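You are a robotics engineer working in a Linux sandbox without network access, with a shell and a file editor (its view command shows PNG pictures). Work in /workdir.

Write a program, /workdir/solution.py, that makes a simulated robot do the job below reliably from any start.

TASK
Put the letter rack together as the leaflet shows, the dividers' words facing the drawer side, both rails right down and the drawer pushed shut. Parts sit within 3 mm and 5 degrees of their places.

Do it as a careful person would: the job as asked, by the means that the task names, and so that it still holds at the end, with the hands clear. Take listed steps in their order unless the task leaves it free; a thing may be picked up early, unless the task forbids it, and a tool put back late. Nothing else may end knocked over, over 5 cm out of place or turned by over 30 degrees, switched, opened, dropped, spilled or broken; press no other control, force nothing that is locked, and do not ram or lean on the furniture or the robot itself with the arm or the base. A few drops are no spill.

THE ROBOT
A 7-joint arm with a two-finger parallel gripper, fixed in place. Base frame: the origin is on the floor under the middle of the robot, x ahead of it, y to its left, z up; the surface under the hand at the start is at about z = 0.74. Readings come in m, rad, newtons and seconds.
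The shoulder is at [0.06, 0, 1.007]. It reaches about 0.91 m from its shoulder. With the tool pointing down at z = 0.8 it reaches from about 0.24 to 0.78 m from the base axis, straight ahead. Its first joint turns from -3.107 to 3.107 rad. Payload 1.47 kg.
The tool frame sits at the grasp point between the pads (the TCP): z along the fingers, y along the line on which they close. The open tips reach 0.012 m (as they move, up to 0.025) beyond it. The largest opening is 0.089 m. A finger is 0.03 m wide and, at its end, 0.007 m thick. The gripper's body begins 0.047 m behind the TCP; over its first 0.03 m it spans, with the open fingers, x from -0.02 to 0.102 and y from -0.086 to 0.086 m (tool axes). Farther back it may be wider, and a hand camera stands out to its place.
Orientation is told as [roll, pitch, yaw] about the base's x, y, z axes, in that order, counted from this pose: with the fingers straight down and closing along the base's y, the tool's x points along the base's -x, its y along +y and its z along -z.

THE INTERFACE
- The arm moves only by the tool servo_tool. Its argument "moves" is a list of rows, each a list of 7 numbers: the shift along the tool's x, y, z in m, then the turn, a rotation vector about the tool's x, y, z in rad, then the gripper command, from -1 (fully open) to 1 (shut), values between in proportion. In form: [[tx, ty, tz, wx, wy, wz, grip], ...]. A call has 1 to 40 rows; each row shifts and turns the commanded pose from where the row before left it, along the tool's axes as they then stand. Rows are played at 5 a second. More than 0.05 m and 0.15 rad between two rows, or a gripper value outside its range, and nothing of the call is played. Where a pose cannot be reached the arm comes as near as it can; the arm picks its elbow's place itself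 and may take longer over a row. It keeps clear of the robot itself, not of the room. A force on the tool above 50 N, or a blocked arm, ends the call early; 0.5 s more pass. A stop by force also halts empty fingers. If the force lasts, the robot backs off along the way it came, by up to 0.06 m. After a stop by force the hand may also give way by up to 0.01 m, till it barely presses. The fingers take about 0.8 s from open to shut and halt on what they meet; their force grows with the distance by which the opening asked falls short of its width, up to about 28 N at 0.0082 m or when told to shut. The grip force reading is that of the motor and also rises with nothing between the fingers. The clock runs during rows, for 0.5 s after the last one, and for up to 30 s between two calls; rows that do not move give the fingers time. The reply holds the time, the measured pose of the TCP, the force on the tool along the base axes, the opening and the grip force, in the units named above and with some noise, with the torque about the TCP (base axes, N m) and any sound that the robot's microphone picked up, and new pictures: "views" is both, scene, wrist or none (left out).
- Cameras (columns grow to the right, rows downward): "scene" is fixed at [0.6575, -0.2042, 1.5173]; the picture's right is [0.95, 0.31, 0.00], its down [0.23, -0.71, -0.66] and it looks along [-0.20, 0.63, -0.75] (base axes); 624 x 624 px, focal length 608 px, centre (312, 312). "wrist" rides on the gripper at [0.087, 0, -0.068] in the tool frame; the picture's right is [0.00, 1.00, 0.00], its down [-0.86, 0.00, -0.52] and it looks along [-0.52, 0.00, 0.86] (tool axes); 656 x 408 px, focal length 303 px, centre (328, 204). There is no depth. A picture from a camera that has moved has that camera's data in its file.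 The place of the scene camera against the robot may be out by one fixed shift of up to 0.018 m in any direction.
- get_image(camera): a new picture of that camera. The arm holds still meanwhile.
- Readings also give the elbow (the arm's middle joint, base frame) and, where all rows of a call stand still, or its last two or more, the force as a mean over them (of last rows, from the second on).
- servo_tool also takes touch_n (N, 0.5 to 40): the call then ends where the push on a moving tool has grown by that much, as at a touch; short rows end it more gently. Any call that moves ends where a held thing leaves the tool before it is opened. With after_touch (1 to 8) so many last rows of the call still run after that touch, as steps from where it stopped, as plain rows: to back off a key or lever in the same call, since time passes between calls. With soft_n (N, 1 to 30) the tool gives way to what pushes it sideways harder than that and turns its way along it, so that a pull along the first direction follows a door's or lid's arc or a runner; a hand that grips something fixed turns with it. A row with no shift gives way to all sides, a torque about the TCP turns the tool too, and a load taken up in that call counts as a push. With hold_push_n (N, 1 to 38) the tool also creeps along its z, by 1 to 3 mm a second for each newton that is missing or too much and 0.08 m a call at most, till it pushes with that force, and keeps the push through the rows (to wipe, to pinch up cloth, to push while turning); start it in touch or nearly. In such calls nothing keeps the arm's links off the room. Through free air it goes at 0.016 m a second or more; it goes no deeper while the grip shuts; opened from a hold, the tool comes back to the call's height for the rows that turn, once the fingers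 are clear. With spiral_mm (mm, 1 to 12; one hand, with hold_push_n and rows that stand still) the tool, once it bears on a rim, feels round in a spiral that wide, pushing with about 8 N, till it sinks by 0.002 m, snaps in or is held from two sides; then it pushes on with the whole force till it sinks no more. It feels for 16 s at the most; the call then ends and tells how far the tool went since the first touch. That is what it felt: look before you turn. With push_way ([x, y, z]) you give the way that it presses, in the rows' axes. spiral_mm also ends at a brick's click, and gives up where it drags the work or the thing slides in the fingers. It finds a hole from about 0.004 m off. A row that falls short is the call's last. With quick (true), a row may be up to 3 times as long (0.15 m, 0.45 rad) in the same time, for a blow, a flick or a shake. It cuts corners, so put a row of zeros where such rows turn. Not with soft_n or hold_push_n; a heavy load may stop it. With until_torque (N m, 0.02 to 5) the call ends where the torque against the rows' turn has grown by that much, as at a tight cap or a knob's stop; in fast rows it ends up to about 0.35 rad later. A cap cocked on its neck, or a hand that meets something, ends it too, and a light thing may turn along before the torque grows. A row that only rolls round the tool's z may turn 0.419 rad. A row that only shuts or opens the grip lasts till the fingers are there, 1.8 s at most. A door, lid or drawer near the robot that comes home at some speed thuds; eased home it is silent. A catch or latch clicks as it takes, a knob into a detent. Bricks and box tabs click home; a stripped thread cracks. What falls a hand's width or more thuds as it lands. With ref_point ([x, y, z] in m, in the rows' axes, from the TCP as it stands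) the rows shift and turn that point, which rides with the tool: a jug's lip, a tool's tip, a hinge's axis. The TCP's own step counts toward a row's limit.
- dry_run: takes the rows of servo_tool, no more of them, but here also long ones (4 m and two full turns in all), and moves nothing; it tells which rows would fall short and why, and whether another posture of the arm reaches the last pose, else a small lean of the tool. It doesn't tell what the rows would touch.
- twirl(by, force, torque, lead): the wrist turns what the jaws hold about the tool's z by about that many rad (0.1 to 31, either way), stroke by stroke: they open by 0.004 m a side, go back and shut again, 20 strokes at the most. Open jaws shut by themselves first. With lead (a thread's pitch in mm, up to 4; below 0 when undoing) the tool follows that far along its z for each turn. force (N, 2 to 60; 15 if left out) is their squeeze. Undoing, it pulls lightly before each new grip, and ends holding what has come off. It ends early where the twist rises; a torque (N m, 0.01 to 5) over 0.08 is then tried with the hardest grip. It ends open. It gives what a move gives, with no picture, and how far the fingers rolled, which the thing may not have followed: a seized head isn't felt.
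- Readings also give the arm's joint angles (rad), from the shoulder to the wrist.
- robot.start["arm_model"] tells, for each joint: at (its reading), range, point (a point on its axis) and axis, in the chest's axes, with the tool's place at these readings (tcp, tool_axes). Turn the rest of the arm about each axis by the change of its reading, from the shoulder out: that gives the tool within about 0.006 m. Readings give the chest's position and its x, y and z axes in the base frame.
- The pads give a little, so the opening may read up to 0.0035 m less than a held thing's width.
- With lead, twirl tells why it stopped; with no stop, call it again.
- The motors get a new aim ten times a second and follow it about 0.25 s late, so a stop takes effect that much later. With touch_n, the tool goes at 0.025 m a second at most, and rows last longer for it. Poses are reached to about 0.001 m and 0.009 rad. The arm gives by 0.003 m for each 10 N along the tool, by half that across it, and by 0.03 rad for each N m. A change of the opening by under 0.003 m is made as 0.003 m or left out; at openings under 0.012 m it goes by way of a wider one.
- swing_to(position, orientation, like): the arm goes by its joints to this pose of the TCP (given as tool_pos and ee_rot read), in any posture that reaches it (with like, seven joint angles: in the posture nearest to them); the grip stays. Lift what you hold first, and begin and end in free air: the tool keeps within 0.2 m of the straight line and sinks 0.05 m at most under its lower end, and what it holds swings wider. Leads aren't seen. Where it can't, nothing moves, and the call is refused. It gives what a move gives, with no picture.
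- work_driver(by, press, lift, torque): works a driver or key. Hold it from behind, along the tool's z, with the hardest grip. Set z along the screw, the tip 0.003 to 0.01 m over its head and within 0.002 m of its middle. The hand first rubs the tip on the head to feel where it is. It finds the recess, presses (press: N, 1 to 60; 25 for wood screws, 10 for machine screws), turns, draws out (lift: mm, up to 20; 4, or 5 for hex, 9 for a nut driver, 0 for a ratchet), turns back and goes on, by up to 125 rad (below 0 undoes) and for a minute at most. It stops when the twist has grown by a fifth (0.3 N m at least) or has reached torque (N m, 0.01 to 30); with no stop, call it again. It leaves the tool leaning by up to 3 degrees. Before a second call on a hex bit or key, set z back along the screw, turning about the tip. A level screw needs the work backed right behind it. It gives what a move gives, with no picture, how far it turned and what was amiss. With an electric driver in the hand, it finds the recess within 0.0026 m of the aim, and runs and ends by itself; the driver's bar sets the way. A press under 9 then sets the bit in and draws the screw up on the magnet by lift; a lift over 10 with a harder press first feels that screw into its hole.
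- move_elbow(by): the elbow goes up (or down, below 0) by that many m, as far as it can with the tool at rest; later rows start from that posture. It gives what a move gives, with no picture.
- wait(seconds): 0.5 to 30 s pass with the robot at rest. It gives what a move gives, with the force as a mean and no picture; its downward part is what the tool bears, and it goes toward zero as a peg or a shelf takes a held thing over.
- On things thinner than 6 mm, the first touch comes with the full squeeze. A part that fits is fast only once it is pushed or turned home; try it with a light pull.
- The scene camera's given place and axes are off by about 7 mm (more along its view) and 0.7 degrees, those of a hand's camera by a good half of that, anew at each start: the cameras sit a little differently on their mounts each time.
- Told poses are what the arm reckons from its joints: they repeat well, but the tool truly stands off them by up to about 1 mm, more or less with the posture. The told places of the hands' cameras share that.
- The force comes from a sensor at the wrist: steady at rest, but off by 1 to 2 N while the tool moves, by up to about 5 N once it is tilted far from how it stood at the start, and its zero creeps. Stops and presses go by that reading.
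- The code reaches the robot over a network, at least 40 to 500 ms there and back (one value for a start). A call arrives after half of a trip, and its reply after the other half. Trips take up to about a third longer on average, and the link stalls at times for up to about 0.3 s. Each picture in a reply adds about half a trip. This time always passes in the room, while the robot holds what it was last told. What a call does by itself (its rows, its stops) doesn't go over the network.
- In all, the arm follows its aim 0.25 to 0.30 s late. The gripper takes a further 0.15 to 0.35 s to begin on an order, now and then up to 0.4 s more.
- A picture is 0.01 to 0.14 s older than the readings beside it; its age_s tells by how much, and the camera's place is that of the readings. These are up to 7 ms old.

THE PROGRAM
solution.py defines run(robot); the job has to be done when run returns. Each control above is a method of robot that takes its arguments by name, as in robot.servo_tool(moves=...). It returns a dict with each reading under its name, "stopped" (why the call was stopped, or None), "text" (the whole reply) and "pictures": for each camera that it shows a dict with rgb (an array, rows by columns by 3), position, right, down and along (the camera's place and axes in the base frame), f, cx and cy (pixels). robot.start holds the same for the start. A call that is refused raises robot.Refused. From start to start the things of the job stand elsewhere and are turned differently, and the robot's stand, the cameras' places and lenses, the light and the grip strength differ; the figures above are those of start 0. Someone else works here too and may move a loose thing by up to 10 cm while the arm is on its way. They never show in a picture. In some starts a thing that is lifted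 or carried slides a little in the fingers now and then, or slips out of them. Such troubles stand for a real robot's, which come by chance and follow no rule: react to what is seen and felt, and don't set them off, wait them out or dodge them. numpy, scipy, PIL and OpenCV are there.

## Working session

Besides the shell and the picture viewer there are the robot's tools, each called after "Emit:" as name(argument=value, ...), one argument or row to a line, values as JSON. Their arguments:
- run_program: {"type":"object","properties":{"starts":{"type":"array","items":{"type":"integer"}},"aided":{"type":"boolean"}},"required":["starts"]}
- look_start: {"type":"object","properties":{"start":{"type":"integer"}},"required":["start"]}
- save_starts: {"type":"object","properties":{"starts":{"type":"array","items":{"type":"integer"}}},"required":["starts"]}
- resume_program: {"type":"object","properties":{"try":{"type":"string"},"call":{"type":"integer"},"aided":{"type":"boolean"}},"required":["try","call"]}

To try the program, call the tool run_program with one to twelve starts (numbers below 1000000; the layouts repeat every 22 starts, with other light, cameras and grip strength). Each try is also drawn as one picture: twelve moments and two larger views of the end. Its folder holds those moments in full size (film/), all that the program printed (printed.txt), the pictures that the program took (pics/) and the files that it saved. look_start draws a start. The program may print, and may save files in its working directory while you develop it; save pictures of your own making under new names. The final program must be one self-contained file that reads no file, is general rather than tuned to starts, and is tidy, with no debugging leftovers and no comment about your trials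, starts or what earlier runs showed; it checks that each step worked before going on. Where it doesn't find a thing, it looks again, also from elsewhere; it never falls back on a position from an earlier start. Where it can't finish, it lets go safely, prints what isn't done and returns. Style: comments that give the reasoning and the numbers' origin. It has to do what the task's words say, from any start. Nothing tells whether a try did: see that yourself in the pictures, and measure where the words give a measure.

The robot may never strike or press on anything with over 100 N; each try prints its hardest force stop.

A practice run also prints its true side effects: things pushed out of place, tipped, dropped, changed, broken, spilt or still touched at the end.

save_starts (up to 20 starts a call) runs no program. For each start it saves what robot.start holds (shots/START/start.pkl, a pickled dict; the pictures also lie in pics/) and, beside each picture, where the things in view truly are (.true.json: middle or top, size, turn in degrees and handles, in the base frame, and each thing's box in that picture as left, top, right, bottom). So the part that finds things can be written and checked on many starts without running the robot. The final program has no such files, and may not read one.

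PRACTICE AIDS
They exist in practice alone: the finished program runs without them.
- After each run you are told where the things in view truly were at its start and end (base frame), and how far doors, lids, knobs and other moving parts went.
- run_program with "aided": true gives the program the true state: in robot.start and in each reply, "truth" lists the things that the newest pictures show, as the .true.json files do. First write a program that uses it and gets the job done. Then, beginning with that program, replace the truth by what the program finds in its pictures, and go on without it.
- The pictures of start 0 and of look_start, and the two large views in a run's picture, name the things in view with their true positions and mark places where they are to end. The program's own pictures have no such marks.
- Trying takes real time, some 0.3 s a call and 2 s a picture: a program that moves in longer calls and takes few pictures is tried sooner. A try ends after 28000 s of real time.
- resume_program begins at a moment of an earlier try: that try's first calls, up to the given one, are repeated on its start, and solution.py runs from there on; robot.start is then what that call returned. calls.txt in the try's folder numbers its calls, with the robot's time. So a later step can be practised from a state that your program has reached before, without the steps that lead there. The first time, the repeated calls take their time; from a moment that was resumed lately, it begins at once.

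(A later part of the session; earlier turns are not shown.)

```bash
cd /workdir && cat src/d_arm.py src/e_kit.py src/z_dev.py src/a_geom.py
```

```text
# ----------------------------------------------------------------------------
# Moving: straight lines for short moves, arcs round the shoulder for long ones.
# ----------------------------------------------------------------------------

DOWN = pose(np.diag([-1.0, 1, -1]))           # the tool's axes where ee_rot reads zero
OUTWARD = pose(np.diag([1.0, -1, -1]))        # fingers down, the camera on the +x side
FULL_OPENING = 0.089
SPIN_LIMIT = 2.6                              # joint 7 ends at 3.05 rad; the elbow's sway takes the rest


class Trouble(Exception):
    """A step did not work out; the text says how."""


class Arm:
    def __init__(self, robot):
        self.robot = robot
        start = robot.start
        self.shoulder = np.array(start["chest position"]) + start["arm_model"]["point"][1]
        self.read(start)
        self.aim = self.tool                  # the commanded pose, from which rows count
        self.grip = -1.0
        self.free_force = self.force

    def read(self, reply):
        self.reply = reply
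        self.tool = pose(Rotation.from_euler("xyz", reply["ee_rot"]).as_matrix(), reply["tool_pos"]) @ DOWN
        self.opening = reply["opening"]
        self.force = np.array(reply.get("mean force", reply["wrist_force"]))
        self.stopped = reply.get("stopped") or ("out of reach" if "out of reach" in reply.get("text", "") else None)

    def slack(self, T):
        """How much farther the arm could stretch at this pose. From the arm's model: the
        wrist lies 0.247 m behind the TCP and 0.076 m off its axis, 0.649 m out at most."""
        wrist = T[:3, 3] - 0.247 * T[:3, 2] - self.shoulder
        lengthwise = wrist @ T[:3, 2]
        return 0.649 - np.hypot(lengthwise, size(wrist - lengthwise * T[:3, 2]) - 0.076)

    def bearing(self, point):
        """The direction and the level distance of a point from the shoulder."""
        x, y = (point - self.shoulder)[:2]
        return np.arctan2(y, x), np.hypot(x, y)

    def radial(self, direction, distance, z):
        """An upright frame at that place, its x pointing away from the shoulder."""
        return shift(*self.shoulder[:2]) @ turn(z=direction) @ shift(distance, 0, z)

    def to_polar(self, T):
        """Direction, distance, height, two angles of lean, and the spin about the fingers.
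        The spin is 0 with the camera outward, which is the middle of joint 7's range."""
        direction, distance = self.bearing(T[:3, 3])
        local = turn(z=-direction) @ T @ OUTWARD
        axis = np.cross([0, 0, 1], local[:3, 2])
        lean = axis / (size(axis) + 1e-12) * np.arctan2(size(axis), local[2, 2])
        return np.array([direction, distance, T[2, 3], *lean[:2], heading(turn(*-lean) @ local)])

    def from_polar(self, polar):
        return self.radial(*polar[:3]) @ turn(*polar[3:5]) @ turn(z=polar[5]) @ OUTWARD

    def reaches(self, T):
        """Whether the arm is neither stretched out, nor folded up, nor wound up at a pose.
        The more the hand leans, the sooner its camera meets the forearm."""
        return (self.slack(T) > 6 * MM and not self.folded(T)
                and abs(self.to_polar(T)[5]) < SPIN_LIMIT - min(tilt(T @ OUTWARD) ** 2, 0.95))

    def folded(self, T):
        """With the wrist nearer to the shoulder than 0.21 m, the elbow is at its end."""
        return size(carry(T, [0, 0, -0.247]) - self.shoulder) < 0.21

    def unwind(self, z):
        """Swing to the posture that all moves here count on: elbow up, joint 7 in mid-range."""
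        direction = self.bearing(self.tool[:3, 3])[0]
        goal = self.from_polar([direction, 0.45, z, 0, 0, 0])
        angles = Rotation.from_matrix((goal @ DOWN)[:3, :3]).as_euler("xyz")
        self.read(self.robot.swing_to(position=goal[:3, 3].tolist(), orientation=angles.tolist(),
                                      like=[float(direction), 0, 0, 1.6, 0, 1.5, 0]))
        self.aim = self.tool

    def move(self, *goals, pace=25 * MM, rest=0, **options):
        """Go straight through the goals, by pace in each row. Tells whether it got there."""
        path = [self.aim]
        for goal in goals:
            here = path[-1]
            change = between(here, goal)
            # A turn counts as the way of a point 0.2 m off.
            count = int(np.ceil(max(size(change[:3]), 0.2 * size(change[3:]), 1e-9) / pace))
            path += [blend(here, goal, (k + 1) / count) for k in range(count)]
        path += [path[-1]] * rest
        for first in range(0, len(path) - 1, 40):
            piece = path[first:first + 41]
            rows = [[*between(a, b).tolist(), self.grip] for a, b in zip(piece, piece[1:])]
            self.read(self.robot.servo_tool(moves=rows, **options))
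            self.aim = piece[-1]
            if self.stopped:
                self.aim = self.where_stopped(piece)
                return False
        return True

    def can_follow(self, path):
        """Ask, without moving, whether the joints allow a path from the present posture."""
        marks = [self.aim, *path[::-1][::1 + len(path) // 40][::-1]]
        rows = [[*between(a, b).tolist(), self.grip] for a, b in zip(marks, marks[1:])]
        return not self.robot.dry_run(moves=rows).get("would fall short")

    def where_stopped(self, path):
        """The commanded pose after a stop: on the path after a touch, else as measured."""
        if "row's line" not in self.stopped:
            return self.tool
        fine = [blend(a, b, share) for a, b in zip(path, path[1:]) for share in np.linspace(0, 1, 21)]
        return min(fine, key=lambda T: size(T[:3, 3] - self.tool[:3, 3]))

    def rest(self, **options):
        """Stand still in free air, for a steady force reading or a picture. The count of
        the commanded pose drifts by a millimetre or two, so it is drawn to the measured one."""
        self.move(rest=2, **options)
        self.aim = blend(self.aim, self.tool, 0.5)
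        self.free_force = self.force

    def push(self, way):
        """The force (N) with which the tool bears along a direction."""
        return (self.free_force - self.force) @ way

    def nudge(self, way, **options):
        return self.move(shift(*way) @ self.aim, **options)

    def feel(self, *goals, force=6.0, pace=5 * MM):
        """Go through the goals, but stop at a touch. Tells whether the way was free."""
        return self.move(*goals, pace=pace, touch_n=force)

    def trim(self, goal, point, ways):
        """Go to a pose so that a point of the load is true along the given ways. The motors'
        aims come in steps of 1 mm and half a degree, so it may take a few small tries."""
        in_hand = carry(inverse(goal), point)
        if not self.feel(goal):
            return False
        for _ in range(4):
            miss = (point - carry(self.tool, in_hand)) @ ways.T
            if np.abs(miss).max() < 0.3 * MM:
                break
            if not self.nudge(0.8 * miss @ ways):
                return False
        return True

    def open_to(self, opening):
        self.grip = float(1 - 2 * min(opening / FULL_OPENING, 1))
        self.move(rest=1)


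# ----------------------------------------------------------------------------
# The kit: where each part goes, how it can be held, and how it can rest.
# ----------------------------------------------------------------------------

Hold = namedtuple("Hold", "pose width")       # the tool in a part's frame; the part's width there
APPROACH, RELEASE = 16 * MM, 8 * MM           # by how much more than that the fingers open
LEANS = range(-136, 137, 8)

RECESS = np.array([RECESS_X, RECESS_Y, 0]) * MM
MOUTH_X = sum(MOUTH_XS) / 2
DRAWER_SEAT = shift(MOUTH_X * MM, (-BASE_Y - DRAWER_FACE) * MM, MOUTH_ZS[0] * MM)


def grasp(x, y, z, width, spin, lean=0, beyond=0, frame=np.eye(4)):
    """The fingertips round a point, or so far beyond it (mm). spin turns the camera from +x;
    lean tilts the wrist away from the camera's side (degrees)."""
    tips = frame @ shift(x * MM, y * MM, z * MM) @ turn(z=spin * DEG) @ turn(y=-lean * DEG) @ OUTWARD
    return Hold(tips @ shift(z=beyond * MM - tip_length(width * MM)), width * MM)


def pinches(points, width, spins=(0, 180), beyond=0):
    return [grasp(*point, width, spin, lean, beyond) for point in points for lean in LEANS for spin in spins]


def edge_holds(frames, width, corners):
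    """Holds for a board that lies flat: the pads take two edges that run along a frame's x.
    Their low corners, at the x given for each lean, stay 0.5 mm above what it lies on."""
    return [grasp(x - 15 * np.cos(lean * DEG), 0, 15 * np.sin(lean * DEG) - 2.5, width, spin, sign * lean,
                  frame=frame @ turn(x=face * np.pi / 2))
            for lean, x in corners for frame in frames for face in (1, -1) for spin, sign in ((180, 1), (0, -1))]


def both_ends(z):
    return [shift(z=z * MM) @ turn(z=end) for end in (0, np.pi)]


def board_rests(on_end):
    """A flat board is set up in two stages: by its edges onto one end, then by its faces."""
    return [[turn(y=on_end), turn(y=-on_end)], [turn(x=np.pi / 2), turn(x=-np.pi / 2)]]


class Part(Thing):
    def __init__(self, name, shape, seats, grasps, holds, rests, short=np.eye(4)):
        super().__init__(name, shape)
        self.seats = seats                    # the like poses that it may have on the base
        self.short = short                    # the shift from those to where it is let go
        self.grasps = grasps                  # the holds by which it is put in, the best first
        self.holds = grasps + holds           # all holds
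        # Its attitudes on the table, each with the number of stages to standing upright.
        self.rests = []
        for stage, attitudes in enumerate([[np.eye(4)], *rests]):
            for attitude in attitudes:
                points = carry(attitude, shape.skin)
                low, high = points.min(0), points.max(0)
                self.rests.append((stage, shift(*-(low + high)[:2] / 2, -low[2]) @ attitude))


def make_divider(colour, slot_y):
    top = DIVIDER_TOPS[colour]
    # More than 24 mm down, the flare of the fingers would meet the taller neighbour.
    grasps = [grasp(0, 0, top - 24, 6, spin) for spin in (180, 0)]
    holds = pinches([(x, 0, top - 22) for x in (0, -28, 28)] + [(x, 0, 24) for x in (-66, 66)], 6)
    holds += edge_holds(both_ends(26), 28, [(45, 59), (35, 60), (0, 79)])
    # Where no ear can be reached, it is first moved by its tab.
    holds += edge_holds([turn(y=-np.pi / 2)], 80, [(0, 8), (40, 3)]) + edge_holds([turn(y=np.pi / 2)], 80, [(40, -3)])
    # Only the lowest one balances on the end of an ear; the others rest on ear and crown.
    on_end = np.pi / 2 + np.arctan2(82 - 42.5, top - 3.5 - 40) * (top > 80)
    return Part(f"{colour} divider", divider_shape(colour, top),
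                [shift(SLOT_X * MM, slot_y * MM, (BASE_TOP - TAB) * MM)], grasps, holds, board_rests(on_end))


def make_rail(name, shape, x):
    # Beside the tall dividers the hand may have to keep to the rail's front end, or lean.
    grasps = [grasp(along, 0, RAIL_TOP - 15, 6, spin, lean)
              for lean in (0, 10, 20, 30) for along in (0, -12, 12, -24, 24, -36, 36) for spin in (0, 180)]
    holds = pinches([(0, 0, 22)] + [(sign * x, 0, z) for x, z in ((40, 22), (36, 33), (57, 24)) for sign in (1, -1)], 6)
    holds += edge_holds(both_ends(RAIL_TOP / 2), RAIL_TOP, [(45, 0), (35, 0), (0, 15), (45, 54), (0, 80)])
    seats = [shift(x * MM, 0, BASE_TOP * MM) @ turn(z=yaw) for yaw in (np.pi / 2, -np.pi / 2)]
    # The fingers would meet the dividers' ears, so a rail is let go 9 mm high.
    return Part(name, shape, seats, grasps, holds, board_rests(np.pi / 2), shift(z=9 * MM))


def make_drawer():
    # It is held by its sides near the front, and so can be slid in till 44 mm are left.
    grasps = [grasp(0, -13 + 0.4 * lean, 9 + 0.26 * lean, 50, spin, lean)
              for lean in (0, 10, 20) for spin in (90, -90)]
    holds = pinches([(0, y, z) for y in (-10, 25) for z in (6, 16)], 50, (90, -90))
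    # Hemmed in, it can still be taken by a wall.
    holds += pinches([(x, 12, 12) for x in (-23.5, 23.5)], 3, (90, -90)) + pinches([(0, DRAWER_BACK - 2.4, 12)], 4.7)
    return Part("drawer", drawer_shape(), [DRAWER_SEAT], grasps, holds, [[turn(x=-np.pi / 2)]], shift(y=-44 * MM))


def make_cup():
    # It often stands beyond the reach of the upright hand.
    grasps = [grasp(0, 0, CUP_TOP - 20, 2 * CUP_R, 0, lean, 10) for lean in range(0, 51, 5)]
    holds = pinches([(0, 0, CUP_TOP - 25), (0, 0, 25)], 2 * CUP_R, beyond=8)
    floor = shift(*RECESS + (BASE_TOP - RECESS_DEPTH) * MM * UP)
    return Part("pen cup", cup_shape(), [floor @ turn(z=yaw * DEG) for yaw in range(0, 360, 20)],
                grasps, holds, [[turn(y=-np.pi / 2), turn(y=np.pi / 2)]])


import pickle, sys, time, traceback, builtins, glob, os
_log=open('dev.txt','w'); _calls=[]; _print=builtins.print
np.set_printoptions(linewidth=200,suppress=True,precision=3)
def print(*a):
    _print('%3d'%len(_calls),*a,file=_log,flush=True)
class _Robot:
    def __init__(s,r): s.r=r; s.start=r.start; s.Refused=r.Refused
    def __getattr__(s,n):
        def f(**k):
            r=getattr(s.r,n)(**k); _calls.append((n,k,r)); return r
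        return f
_run=run; _jobs=[]; _init=Job.__init__; _fits=[]
def _i(s,r):
    if r.start['t']>0:
        st=pickle.load(open('/workdir/shots/0/start.pkl','rb'))
        r.start={**st,**r.start,'pictures':st['pictures']}
    _init(s,r); _jobs.append(s)
Job.__init__=_i
_look=Job.look
def _l(s):
    v=_look(s); v.call=len(_calls); return v
_lose=Job.lose
def _lo(s,t):
    print('  LOSE',t.name,'held' if t.held else '', None if t.at is None else (t.place(s.arm.tool)[:3,3]-[0,0,s.table])/MM); _lose(s,t)
Job.lose=_lo
Job.look=_l
_fit=Eyes.fit
def _f(s,loose,views,*a,**k):
    before={t.name:(None if t.at is None else t.at.copy(),t.held) for t in s.things}
    q=_fit(s,loose,views,*a,**k)
    _fits.append(dict(call=len(_calls),views=[v.call for v in views],loose={t.name:l for t,l in loose.items()},before=before,after={t.name:(None if t.at is None else t.at.copy(),t.held) for t in s.things},seats={t.name:v for t,v in s.things[0].riders.items()},mount=s.mount.copy(),q=q,args=(a,k)))
    return q
Eyes.fit=_f
def run(robot):
    t0=time.time()
    try: _run(_Robot(robot))
    except Exception: print(traceback.format_exc()); _print('CRASH')
    j=_jobs[0]
    print('real %.0f cpu %.0f sim %.0f'%(time.time()-t0,time.process_time(),j.arm.reply['t']),'FINISHED' if j.finished else 'unfinished')
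    pickle.dump(dict(start=robot.start,calls=_calls,fits=_fits,wood=j.wood,lens=j.eyes.lens,things={t.name:(t.at,t.held) for t in j.things}),open('log.pkl','wb'))
exec(open('/workdir/w/state.py').read())
def _do(s,action,a):
    r=s.arm.reply
    pickle.dump(dump_state(s),open('check_%.1f_%d.pkl'%(r['t'],round(r['tool_pos'][0]*1e4)),'wb'))
    print('STEP',action.__name__,*[getattr(x,'name',x) for x in a if not isinstance(x,dict)],'t',r['t'])
Job.announce=_do
_w=Job.work
def _work(s):
    r=s.arm.robot.start
    if r['t']>0:
        hits=glob.glob('/workdir/runs/*/check_%.1f_%d.pkl'%(r['t'],round(r['tool_pos'][0]*1e4)))
        if not hits:
            run_,call_=open('/workdir/w/resume.txt').read().split()
            t_=[l.split()[-1] for l in open(f'/workdir/runs/{run_}/dev.txt') if 'STEP' in l and l.split()[0]==call_][-1]
            hits=glob.glob(f'/workdir/runs/{run_}/check_{float(t_):.1f}_*.pkl')
        c=pickle.load(open(sorted(hits)[0],'rb'))
        print('resumed',sorted(hits)[0],r['t'],between(c['arm']['aim'],s.arm.tool)/UNITS)
        load_state(s,c)
    _w(s)
Job.work=_work
if os.path.exists('/workdir/w/drill.py'): exec(open('/workdir/w/drill.py').read())
from collections import Counter, namedtuple
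from functools import cache
from itertools import groupby, islice, product

import cv2
import numpy as np
from scipy import fft, ndimage
from scipy.spatial import ConvexHull, cKDTree
from scipy.spatial.transform import Rotation

MM = 1e-3
DEG = np.pi / 180
UP = np.array([0, 0, 1.0])
UNITS = np.array([MM, MM, MM, DEG, DEG, DEG])


# ----------------------------------------------------------------------------
# Poses are 4 x 4 matrices, so that they chain from left to right with "@".
# ----------------------------------------------------------------------------

def pose(axes=np.eye(3), place=(0, 0, 0)):
    T = np.eye(4)
    T[:3, :3], T[:3, 3] = axes, place
    return T


def shift(x=0.0, y=0.0, z=0.0):
    return pose(place=(x, y, z))


def turn(x=0.0, y=0.0, z=0.0):
    return pose(Rotation.from_rotvec([x, y, z]).as_matrix())


def step(six):
    """The pose of a shift (three numbers) and a rotation vector (three more)."""
    return shift(*six[:3]) @ turn(*six[3:6])


def between(A, B):
    """The six numbers that lead from pose A to pose B, along A's axes."""
    D = inverse(A) @ B
    return np.r_[D[:3, 3], Rotation.from_matrix(D[:3, :3]).as_rotvec()]


def blend(A, B, share):
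    return A @ step(share * between(A, B))


def inverse(T):
    return pose(T[:3, :3].T, -T[:3, :3].T @ T[:3, 3])


def carry(T, points):
    return np.asarray(points, float) @ T[:3, :3].T + T[:3, 3]


def heading(T):
    return np.arctan2(T[1, 0], T[0, 0])


def tilt(T):
    return np.arctan2(size(T[:2, 2]), T[2, 2])


def levelled(T, z):
    """The upright pose at height z that has the same place and heading."""
    return shift(*T[:2, 3], z) @ turn(z=heading(T))


def flat(points):
    """Places on the table are complex numbers, x + iy, so that a product turns them."""
    return points[..., 0] + 1j * points[..., 1]


def wrap(angle):
    return (angle + np.pi) % (2 * np.pi) - np.pi


def size(vector):
    return np.linalg.norm(vector, axis=-1)


class Solid:
    """A convex body, kept as the planes round its corners."""

    def __init__(self, corners):
        self.corners = np.array(corners, float) * MM
        planes = np.unique(ConvexHull(self.corners).equations.round(7), axis=0)
        self.normals, self.offsets = planes[:, :3], -planes[:, 3]

    def gap(self, points):
        """How far each point is outside, at least (below 0: inside)."""
        return (points @ self.normals.T - self.offsets).max(-1)

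    def hides(self, points, eye, grow):
        """Whether the lines of sight from the points to the eye run through the body."""
        room = self.offsets + grow - points @ self.normals.T
        rate = (eye - points) @ self.normals.T
        at = room / np.where(np.abs(rate) < 1e-12, 1e-12, rate)
        return np.where(rate <= -1e-12, at, 0).max(1) < np.where(rate > -1e-12, at, 1).min(1).clip(max=1)

    def skin(self):
        """Points spread over the surface; on bulky bodies they lie farther apart."""
        low, high = self.corners.min(0), self.corners.max(0)
        spacing = max(8 * MM, (high - low).min() / 5)
        lines = [np.linspace(a, b, int(np.ceil((b - a) / spacing)) + 1) for a, b in zip(low, high)]
        grid = np.stack(np.meshgrid(*lines), -1).reshape(-1, 3)
        gap = self.gap(grid)
        return np.vstack([grid[(gap < 0.1 * MM) & (gap > -0.7 * spacing)], self.corners])
```

```bash
cd /workdir && sed -n 260,310p src/f_bench.py && cat src/c_vision.py
```

```text
        return True

    def spot(self, thing, views, middle, reach, tries=3, leeway=None):
        """Search the views for a thing that stands as usual round middle."""
        guesses = self.upright_guesses(thing, views, middle, reach, self.footings(thing)[:1], tries)
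        return self.confirm(thing, views, guesses, leeway)

    def measure(self, thing, views, leeway, enough, starts=ROUND_ABOUT):
        """Fit a thing from its known pose and, while too few edges agree, from poses round
        about it. Gives the share of those that agree."""
        known, found = thing.at, []
        for start in starts:
            thing.at = known @ start
            share = self.eyes.fit({thing: leeway}, views)[0]
            # Each doubt of the known pose has to be earned.
            found.append((share - 0.1 * bool(found), share, thing.at))
            if share > enough:
                break
        _, share, thing.at = max(found, key=lambda entry: entry[0])
        print(f"    measure {thing.name} {share:.2f} ({len(found)}: {found[0][1]:.2f})", between(known, thing.at) / UNITS) #D
        return share

    def calibrate(self, views):
        """Find how the camera sits on the hand from views of the base from all round."""
        leeway = STANDING + [0, 0, 2 * MM, 0, 0, 0]
        self.base.at = levelled(self.base.at, TABLE)
        share = self.eyes.fit({self.base: leeway}, views, (10, 8, 6, 4, 3, 2, 1.5, 1.5), calibrate=True)[0]
        print(f"  calibrate {share:.2f} {np.round(self.eyes.mount / MM, 1)} table {self.base.at[2, 3]:.4f}") #D
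        if share < 0.7:
            self.eyes.mount = np.zeros(7)
            self.lose(self.base)
            raise Trouble("the pictures of the base do not agree")
        self.table = self.middle[2] = self.base.at[2, 3]

    def find_all(self):
        """Find the base, calibrate the camera on it, then find the trays and what they hold."""
        self.arm.unwind(HIGH)
        views = self.survey()
        if not any(self.spot(self.base, [view], self.middle, 0.35, 2, ROUGH)
                   for view in (views[1], views[0], views[2])):
            views = self.survey(0.55)
            if not any(self.spot(self.base, [view], self.middle, 0.45, 3, ROUGH) for view in views):
                raise Trouble("the base is not to be seen")
        rounds = self.look_round(carry(self.base.at, [0, 0, BASE_TOP * MM]), 0.34, (-1.9, 0, 1.9))
        self.calibrate(views + rounds)
        # Seen from the robot, the dividers are left of the base, the other parts right.
        direction = self.arm.bearing(self.base.at[:3, 3])[0]
        left, right = (self.arm.radial(direction + side, 0.66, self.table)[:3, 3] for side in (0.5, -0.5))
        tray = self.trays[1]
        # In the second round it is known what hides what.
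        for thing in [tray, *self.parts] * 2:


# ----------------------------------------------------------------------------
# Seeing: a coarse search over the table, then a fit of the shapes' edges.
# ----------------------------------------------------------------------------

# Colours as limits on log(R/G), log(B/G) and log(G), all relative to the table's wood,
# which takes out the light and the camera's cast. A row (a, b, g, c) asks that
# a log(R/G) + b log(B/G) + g log(G) > c; each limit lies midway to the nearest other colour.
COLOURS = {"blue": [(0, 1, 0, 0.45), (-1, 0, 0, 0.2), (0, 0, -1, -0.35)],
           "green": [(-1, 0, 0, 0.22), (-1, -1, 0, 0.2)],
           "yellow": [(0, -1, 0, 0.27), (-1, 0, 0, -0.25)],
           "red": [(1, 0, 0, 0.32)],
           "brown": [(2, 1.3, -0.1, 0.16), (1, 0, 0, -0.15), (-1, 0, -0.1, -0.29), (0, 0, -0.5, -0.05)],
           "white": [(0, 1, 0, 0.13), (-1, 0, 0, 0.05), (0, 0, 1, 0.1)],
           "pale": [(-2, 0, 0, 0.07), (1, 0, 0, -0.35), (0, -1, 0, -0.22)],
           "wood": [(1, 0, 0, -0.15), (-1, 0, 0, -0.17), (0, 1, 0, -0.25), (-1, -1, 0, -0.12), (0, 0, 1, -1.0)]}

GAMMA = 2.2                                   # light against a picture's grey values
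CELL = 3 * MM                                 # the search's grid

# How far a pose may be from what is expected: along x, y, z, then about x, y, z.
ROUGH = np.array([10 * MM] * 3 + [1 * DEG, 1 * DEG, 5 * DEG])                  # before calibrating
STANDING = np.array([10 * MM, 10 * MM, 0.5 * MM, 0.15 * DEG, 0.15 * DEG, 5 * DEG])
UPRIGHT = np.array([10 * MM, 10 * MM, 1 * MM, 1.5 * DEG, 0.3 * DEG, 5 * DEG])      # a plate with play
ANYHOW = np.array([10 * MM] * 3 + [10 * DEG] * 3)
AGAIN = np.array([2 * MM, 2 * MM, 0.5 * MM, 0.15 * DEG, 0.15 * DEG, 0.5 * DEG])    # from another posture
SEATED = np.array([3 * MM, 3 * MM, 3 * MM, 2 * DEG, 2 * DEG, 2 * DEG])
HELD = np.array([1 * MM, 0.5 * MM, 0.2 * MM, 0.5 * DEG, 0.15 * DEG, 0.5 * DEG])  # the pads close along y
SLID = np.array([2 * MM, 0.5 * MM, 3 * MM, 0.5 * DEG, 2 * DEG, 0.5 * DEG])
FIXED = np.full(6, 1e-7)
MOUNT = np.array([4 * MM] * 3 + [0.5 * DEG] * 3 + [0.006])    # the camera on the hand; focal length
TRUST = 10.0                                  # per px squared: an edge is found to 0.2 or 0.3 px
JITTER = np.array([0.3 * MM] * 3 + [0.06 * DEG] * 3)          # a told pose against the true one


class View:
    """A picture of the wrist camera, with the hand's pose and opening at that time."""

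    def __init__(self, picture, tool, opening):
        self.raw = picture["rgb"].astype(np.float32)
        self.focal = picture["f"]
        self.centre = np.array([picture["cx"], picture["cy"]]) - 0.5     # as an array index
        self.tool = tool
        self.hand = hand_shape(round(opening / MM)).solids[-6:]
        self.jitter = np.zeros(6)
        self.light = self.rgb = None

    def balance(self, wood):
        """Scale the colours so that the table's wood is 1. A lens blurs light, not grey
        values, so edges are sought in the light; else bright things would seem larger."""
        self.light = cv2.GaussianBlur(((self.raw + 1) / np.float32(wood)) ** GAMMA, (0, 0), 0.6)
        self.rgb = self.light ** (1 / GAMMA)
        return self

    def tints(self):
        logs = np.log(cv2.GaussianBlur(self.rgb, (0, 0), 0.7))
        return np.dstack([logs[..., 0] - logs[..., 1], logs[..., 2] - logs[..., 1], logs[..., 1]])

    def colour(self, name):
        """From 0 to 1: how surely each pixel has this colour, or lies on an "edge"."""
        if name == "edge":
            steep = np.hypot(*np.gradient(self.tints()[..., 2]))
            return np.clip(cv2.dilate(steep, np.ones((3, 3))) / 0.08 - 0.3, 0, 1)
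        limits = np.float32(COLOURS[name])
        return np.clip((self.tints() @ limits[:, :3].T - limits[:, 3]).min(-1) / 0.1 + 0.5, 0, 1)

    def contains(self, pixels, border=4):
        return ((pixels > border) & (pixels < np.array(self.raw.shape[1::-1]) - 1 - border)).all(-1)


def sample(image, pixels, how=cv2.INTER_LINEAR):
    """The image's values at an array of pixel places, which has two or three axes."""
    grid = np.float32(pixels if pixels.ndim == 3 else pixels[:, None])
    values = cv2.remap(image, grid[..., 0], grid[..., 1], how, borderMode=cv2.BORDER_REPLICATE)
    return values if pixels.ndim == 3 else values[:, 0]


def nearest_edges(image, pixels, normals, window):
    """Along each normal: the distance (px) to the likeliest colour step, and its contrast."""
    reach = np.arange(-window - 1.5, window + 1.6, 0.5)
    line = pixels[:, None] + reach[:, None] * normals[:, None]
    beside = (normals[:, ::-1] * [-1, 1])[:, None]
    profile = sum(sample(image, line + k * beside, cv2.INTER_CUBIC) for k in (-1, 0, 1)) / 3
    slope, reach = size(profile[:, 2:] - profile[:, :-2]), reach[1:-1]
    peaks = (slope[:, 1:-1] >= slope[:, 2:]) & (slope[:, 1:-1] > slope[:, :-2])
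    brightness = np.maximum(profile[:, 2:-2].mean(-1), 0.03)
    contrast = peaks * slope[:, 1:-1] / (GAMMA * brightness ** (1 - 1 / GAMMA))     # in grey values
    merit = np.sqrt(contrast) * np.exp(-0.5 * (reach[1:-1] / window) ** 2)
    rows, best = np.arange(len(pixels)), merit.argmax(1) + 1
    left, top, right = (slope[rows, best + k] for k in (-1, 0, 1))
    offset = reach[best] + 0.25 * (left - right) / np.minimum(left - 2 * top + right, -1e-6)
    return offset, contrast[rows, best - 1]


def spread_out(scores, places, handicap):
    """An order by score, less a handicap for each better one in the same 50 mm square.
    That keeps one false patch from drawing a whole search to itself."""
    squares = np.round(flat(places) / 0.05)
    ranks = np.zeros(len(scores))
    for square in np.unique(squares):
        ranks[squares == square] = np.argsort(np.argsort(-scores[squares == square]))
    return np.argsort(handicap * ranks - scores)


class Eyes:
    def __init__(self, picture, tool):
        # The camera's place is always reckoned from the tool's: its own told place wanders
        # against that by a millimetre or two, which would move what the hand holds.
        axes = np.column_stack([picture["right"], picture["down"], picture["along"]])
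        self.lens = inverse(tool) @ pose(Rotation.from_matrix(axes).as_matrix(), picture["position"])
        self.mount = np.zeros(7)              # the error of that, see MOUNT
        self.things = []                      # all that may hide something

    def camera(self, view):
        return view.tool @ self.lens @ step(self.mount[:6] + view.jitter)

    def project(self, view, points):
        """Pixel places of points in the base frame, and the points in the camera's frame."""
        local = carry(inverse(self.camera(view)), points)
        focal = view.focal * (1 + self.mount[6])
        return focal * local[..., :2] / np.maximum(local[..., 2:], 1 * MM) + view.centre, local

    def in_sight(self, view, points, things):
        """Which points are in the picture and behind neither the fingers nor the things."""
        seen = view.contains(self.project(view, points)[0])
        eye = self.camera(view)[:3, 3]
        # A thing shrinks a little so as not to hide its own edges; the fingers grow,
        # so that their edges are not taken for a part's.
        bodies = [(view.tool, view.hand, 1.5 * MM)]
        bodies += [(t.place(view.tool), t.shape.solids, -0.15 * MM) for t in things if t.at is not None]
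        for place, solids, grow in bodies:
            back = inverse(place)
            local, local_eye = carry(back, points), carry(back, eye)
            for solid in solids:
                seen[seen] = ~solid.hides(local[seen], local_eye, grow)
        return seen

    def plan_view(self, views, cue, grid):
        """A cue's strength over a level grid of points, as the views' mean."""
        total, count = 0, 0
        for view in views:
            pixels = self.project(view, grid)[0]
            coarse = grid[::4, ::4]
            seen = self.in_sight(view, coarse.reshape(-1, 3), []).reshape(coarse.shape[:2])
            seen = np.kron(seen, np.ones((4, 4), np.float32))[:grid.shape[0], :grid.shape[1]]
            if cue == "edge":
                plan = sample(view.rgb, pixels)
                gx, gy = (cv2.Sobel(plan, -1, *order) / 8 for order in ((0, 1), (1, 0)))
                across = ((gx + 1j * gy) ** 2).sum(-1)
                # Clear edges count alike, whatever their contrast; wood grain stays under 0.04.
                strength = -across / (np.abs(across) + 0.06 ** 2)
            else:
                # Where another divider is in the way, the picture says nothing either way.
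                own = view.colour(cue)
                other = sum(view.colour(name) for name in DIVIDER_TOPS if name != cue)
                strength = sample(np.clip(2 * own + other * (cue in DIVIDER_TOPS), 0, 2) - 1, pixels)
            total, count = total + strength * seen, count + seen
        mean = ndimage.gaussian_filter(total / np.maximum(count, 1), 1.2)
        return mean[::2, ::2].astype(np.complex64)

    def search(self, shape, views, middle, reach, count):
        """The likeliest poses of an upright shape with its foot at middle's height."""
        extent = max(size(points[:, :2]).max() for _, points, _ in shape.cues)
        cells = fft.next_fast_len(int(2 * (reach + extent) / CELL))
        line = (np.arange(2 * cells) - cells) * CELL / 2
        level = np.stack(np.meshgrid(line, line, [0.0], indexing="ij"), -1)[:, :, 0] + middle
        spectra = [fft.fft2(self.plan_view(views, cue, level + [0, 0, points[0, 2]]))
                   for cue, points, _ in shape.cues]
        yaws = np.arange(0, shape.span + 1e-6, CELL / extent)
        best, best_yaw = np.full((cells, cells), -np.inf), np.zeros((cells, cells))
        for yaw in yaws:
            overlap = 0
            for spectrum, (cue, points, weights) in zip(spectra, shape.cues):
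                index = np.round(carry(turn(z=yaw), points)[:, :2] / CELL).astype(int)
                pattern = np.zeros((cells, cells), np.complex64)
                np.add.at(pattern, tuple(index.T), weights * (np.exp(2j * yaw) if cue == "edge" else 1))
                overlap = overlap + spectrum * fft.fft2(pattern).conj()
            score = fft.ifft2(overlap).real
            best_yaw[score > best] = yaw
            best = np.maximum(best, score)
        level = level[::2, ::2]
        peaks = (best == ndimage.maximum_filter(best, 7)) & (size(level - middle) < reach)
        order = np.argsort(-best[peaks])[:count]
        best /= sum(np.abs(weights).sum() for _, _, weights in shape.cues)
        return [(shift(*level[peaks][k]) @ turn(z=best_yaw[peaks][k]), best[peaks][k]) for k in order]

    def evidence(self, view, colour):
        """For each pixel: 1 if it has the colour and no known part accounts for that, 0 if
        it tells nothing, as a finger or a known thing may be in the way, else -1."""
        image = 2 * view.colour(colour) - 1
        bodies = [(view.tool, view.hand, True)]
        bodies += [(t.place(view.tool), t.shape.solids, next(iter(t.shape.paint), None) == colour)
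                   for t in self.things if t.at is not None and "tray" not in t.name]
        covered = np.zeros((2, *image.shape), np.uint8)
        for place, solids, blind in bodies:
            for solid in solids:
                pixels, local = self.project(view, carry(place, solid.corners))
                if local[:, 2].min() > 10 * MM:
                    cv2.fillConvexPoly(covered[int(blind)], cv2.convexHull(np.int32(pixels.round())), 1)
        hidden, blind = (cv2.dilate(layer, np.ones((3, 3))) for layer in covered)
        return np.pad((np.maximum(image, hidden - 1.0) * (1 - blind))[8:-8, 8:-8], 8).astype(np.float32)

    def hunt(self, shape, views, masks, grid, sunk, count):
        """The likeliest poses of a part that lies anyhow among the grid's points. Many
        random poses are tried, and the best climb on until their dots show their colour.
        The masks tell which pixels of each view may count for a pose, and sunk tells
        how deep points lie in something solid."""
        random = np.random.default_rng(0)
        main = next(iter(shape.paint))
        middle = shape.paint[main].mean(0)
        sharp = [{colour: np.minimum(self.evidence(view, colour), mask) for colour in shape.paint}
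                 for view, mask in zip(views, masks)]

        def dots(axes, places, own):
            return (own - middle) @ axes.transpose(0, 2, 1) + places[:, None]

        def score(axes, places, blur):
            total = -sunk(dots(axes, places, shape.paint[main])).max(1).clip(0) / (20 * MM)
            for view, images in zip(views, sharp):
                if shape.span == 0:
                    # A round thing turns its x to each camera, so that its outline is at its sides.
                    side = np.cross(axes[..., 2], self.camera(view)[:3, 3] - places)
                    side /= size(side)[:, None]
                    axes = np.stack([np.cross(side, axes[..., 2]), side, axes[..., 2]], -1)

                def shown(colour, own):
                    image = cv2.GaussianBlur(images[colour], (0, 0), blur)
                    return sample(image, self.project(view, dots(axes, places, own))[0])

                # Without the halo any pose would do that lies within the coloured patch.
                total += (np.mean([shown(*entry).mean(1) for entry in shape.paint.items()], 0)
                          - 0.6 * shown(main, shape.halo).clip(0).mean(1)) / len(views)
            return total

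        votes = [sample(images[main], self.project(view, grid)[0]) for view, images in zip(views, sharp)]
        odds = (np.mean(votes, 0).ravel() - 0.2).clip(0) ** 3
        if odds.sum() == 0:
            return []
        places = random.choice(grid.reshape(-1, 3), 30000, p=odds / odds.sum(dtype=float))
        axes = Rotation.random(len(places), random).as_matrix()
        scores = score(axes, places, 3)
        for spread, climbers in zip(np.geomspace(1, 0.05, 24), np.geomspace(400, 60, 24).astype(int)):
            best = spread_out(scores, places, 0.002)[:climbers].repeat(16)
            steps = random.normal(size=(len(best), 6)) * spread * (np.arange(len(best)) % 16 > 0)[:, None]
            axes = Rotation.from_rotvec(12 * DEG * steps[:, 3:]).as_matrix() @ axes[best]
            places = places[best] + 8 * MM * steps[:, :3]
            scores = score(axes, places, 1 + 2 * spread)
            best = scores.reshape(-1, 16).argmax(1) + 16 * np.arange(climbers)
            axes, places, scores = axes[best], places[best], scores[best]
        points = dots(axes, places, shape.points)
        kept = []
        for k in np.argsort(-scores):
            if all(cKDTree(points[other]).query(points[k])[0].max() > 6 * MM for other in kept):
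                kept.append(k)
        kept = np.array(kept)[spread_out(scores[kept], places[kept], 0.02)]
        # Colour hardly tells a rail's top from its foot, nor a cup's: the edges have to.
        return [(pose(axes[k], places[k]) @ turn(y=flip) @ shift(*-middle), scores[k])
                for k in kept[:count] for flip in (0, np.pi)]

    def match(self, view, thing, others, window):
        """The thing's edge points that the view shows: their numbers, their normals in the
        picture, and the distances and contrasts of the colour steps found there."""
        shape, place = thing.shape, thing.place(view.tool)
        points = carry(place, shape.points)
        seen = self.in_sight(view, points, others)
        if shape.span == 0:
            # A round thing's upright lines show only where the line of sight grazes it.
            sight = (carry(inverse(place), self.camera(view)[:3, 3]) - shape.points)[:, :2]
            facing = (sight * shape.points[:, :2]).sum(1) / size(sight) / size(shape.points[:, :2])
            seen &= (shape.ways[:, 2] == 0) | (np.abs(facing) < np.sin(5 * DEG))
        index = np.flatnonzero(seen)
        if len(index) == 0:
            return index, np.zeros((0, 2)), np.zeros(0), np.zeros(0)
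        pixels = self.project(view, points[index])[0]
        ways = self.project(view, carry(place, shape.points + shape.ways * 0.1 * MM)[index])[0] - pixels
        ways /= size(ways)[:, None] + 1e-12
        normals = ways[:, ::-1] * [-1, 1]
        # Edges less than 3 px apart blur into one another and would pull each other.
        a, b = cKDTree(pixels).query_pairs(4.0, output_type="ndarray").T
        apart = np.abs(((pixels[a] - pixels[b]) * normals[a]).sum(1))
        clash = (apart > 0.7) & (apart < 3) & (np.abs((ways[a] * ways[b]).sum(1)) > 0.8)
        keep = np.ones(len(index), bool)
        keep[a[clash]] = keep[b[clash]] = False
        if not keep.any():
            return index[keep], normals[keep], np.zeros(0), np.zeros(0)
        return (index[keep], normals[keep]) + nearest_edges(view.light, pixels[keep], normals[keep], window)

    def fit(self, loose, views, windows=(5, 3, 2, 1.5), calibrate=False):
        """Move things so that their edges lie on the pictures'. loose maps each thing to
        its leeway. With calibrate the camera's mount is found as well. Gives, for each
        thing, the share of its visible edge points that then lie on a clear edge."""
        things = list(loose)
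        others = things + [t for t in self.things if t not in loose]
        bodies = [(k, thing, body, seat) for k, thing in enumerate(things)
                  for body, seat in [(thing, np.eye(4)), *thing.riders.items()]]
        starts = [t.at for t in things]
        mount_at = 6 * len(things)
        # With one view the told pose's error cannot be told from the things' poses.
        leeway = np.concatenate([*loose.values(), MOUNT if calibrate else np.full(7, 1e-7),
                                 *[JITTER if len(views) > 1 else FIXED] * len(views)])
        expected = np.r_[np.zeros(mount_at), self.mount * (not calibrate), np.zeros(6 * len(views))]
        state = np.r_[np.zeros(mount_at), self.mount, np.zeros(6 * len(views))]

        def adopt():
            for k, thing in enumerate(things):
                thing.at = starts[k] @ step(state[6 * k:])
            self.mount = state[mount_at:mount_at + 7].copy()
            for k, view in enumerate(views):
                view.jitter = state[mount_at + 7 + 6 * k:][:6].copy()

        adopt()
        for window in windows:
            slopes, misses, weights = [np.zeros((0, len(state)))], [np.zeros(0)], [np.zeros(0)]
            for v, view in enumerate(views):
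                for k, thing, body, seat in bodies:
                    index, normals, miss, contrast = self.match(view, body, others, window)
                    own, place = carry(seat, body.shape.points[index]), thing.place(view.tool)
                    pixels, local = self.project(view, carry(place, own))
                    # How many pixels the point moves along its normal for each m in camera axes.
                    outward = ((pixels - view.centre) * normals).sum(1)
                    rate = np.column_stack([view.focal * normals, -outward]) / local[:, 2:]
                    own_rate = rate @ self.camera(view)[:3, :3].T @ place[:3, :3]
                    by_camera = -np.hstack([rate, np.cross(local, rate)])
                    slope = np.zeros((len(index), len(state)))
                    slope[:, 6 * k:6 * k + 6] = np.hstack([own_rate, np.cross(own, own_rate)])
                    slope[:, mount_at:mount_at + 7] = np.column_stack([by_camera, outward])
                    slope[:, mount_at + 7 + 6 * v:][:, :6] = by_camera * (not thing.held)
                    slopes.append(slope * leeway)
                    misses.append(miss)
                    weights.append(np.clip((contrast - 0.03) / 0.12, 0, 1) * body.shape.say(index))
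            slopes, misses, weights = map(np.concatenate, (slopes, misses, weights))
            change = np.zeros(len(state))
            for scale in (window / 2, window / 3, window / 4, window / 5, window / 5):
                # Cauchy weights, narrowing, so that shadows and grain lose their say.
                trust = TRUST * weights / (1 + ((misses - slopes @ change) / scale) ** 2) ** 2
                change = np.linalg.solve((slopes.T * trust) @ slopes + np.eye(len(state)),
                                         slopes.T @ (trust * misses) + (expected - state) / leeway)
            state = state + change * leeway
            adopt()
        shares = [self.agreement(thing, views, others) for thing in things]
        for view in views:
            view.jitter = np.zeros(6)
        return shares

    def agreement(self, thing, views, others):
        """The share of a thing's visible edge points that lie on a clear edge."""
        good, count = 0, 10
        for view in views:
            for body in (thing, *thing.riders):
                index, _, miss, contrast = self.match(view, body, others, 1.5)
                # From close by, the shapes' own errors of up to 0.8 mm count for more than the edges'.
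                depth = self.project(view, carry(body.place(view.tool), body.shape.points[index]))[1][:, 2]
                near = np.abs(miss) < np.clip(0.8 * MM * view.focal / depth, 0.7, 1.6)
                good, count = good + (near & (contrast > 0.05)).sum(), count + len(index)
        return good / count


PITCH = 5 * MM                                # the grid of the table's map


class Floor:
    """A map of the table's top, less the leaflet and whatever else lies there."""

    def __init__(self, eyes, views, middle):
        self.eyes = eyes
        line = np.arange(-0.65, 0.65, PITCH)
        self.points = np.stack(np.meshgrid(line, line, [0.0], indexing="ij"), -1)[:, :, 0] + middle
        votes = np.zeros(self.points.shape[:2])
        for view in views:
            seen = eyes.in_sight(view, self.points.reshape(-1, 3), eyes.things).reshape(votes.shape)
            votes += seen * (sample(view.colour("wood"), eyes.project(view, self.points)[0]) - 0.5)
        under = self.under([(t.at, t.shape) for t in eyes.things if t.at is not None])
        # Things hide a strip round their feet, and shadows leave small gaps.
        self.top = ndimage.binary_closing((votes > 0) | ndimage.binary_dilation(under, iterations=4), iterations=3)

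    def under(self, bodies):
        """The cells that lie under the bodies, which are poses with shapes."""
        cells = np.zeros(self.points.shape[:2], np.uint8)
        for place, shape in bodies:
            corners = (carry(place, shape.bounds.corners) - self.points[0, 0])[:, 1::-1] / PITCH
            cv2.fillConvexPoly(cells, cv2.convexHull(np.int32(corners.round())), 1)
        return cells > 0

    def bears(self, place):
        """Whether a place is on the top."""
        cell = (place - flat(self.points[0, 0])) / PITCH
        return ndimage.map_coordinates(self.top, [[cell.real], [cell.imag]], order=0)[0]

    def room(self, bodies):
        """A function that tells how far places are from the bodies and from the top's edges."""
        free = self.top & ~self.under(bodies)
        distance = PITCH * (ndimage.distance_transform_edt(free) - ndimage.distance_transform_edt(~free))

        def at(places):
            cells = (places - flat(self.points[0, 0])) / PITCH
            return ndimage.map_coordinates(distance, [cells.real, cells.imag], order=1, mode="nearest")
        return at

    def mask(self, view):
        """The pixels that have the top behind them; the room's floor is as brown as a rail."""
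        corner = inverse(self.eyes.camera(view)) @ shift(*self.points[0, 0])
        lens = np.array([[view.focal, 0, view.centre[0]], [0, view.focal, view.centre[1]], [0, 0, 1]])
        return cv2.warpPerspective(np.float32(self.top), lens @ corner[:3, [1, 0, 3]] * [PITCH, PITCH, 1],
                                   view.raw.shape[1::-1])

    def space(self, middle, reach):
        """Points over the top round middle, up to the height of a divider on its end."""
        near = self.points[self.top & (size((self.points - middle)[..., :2]) < reach)]
        return near[::1 + len(near) // 10000, None] + np.arange(1, 160, 6)[:, None] * MM * UP
```

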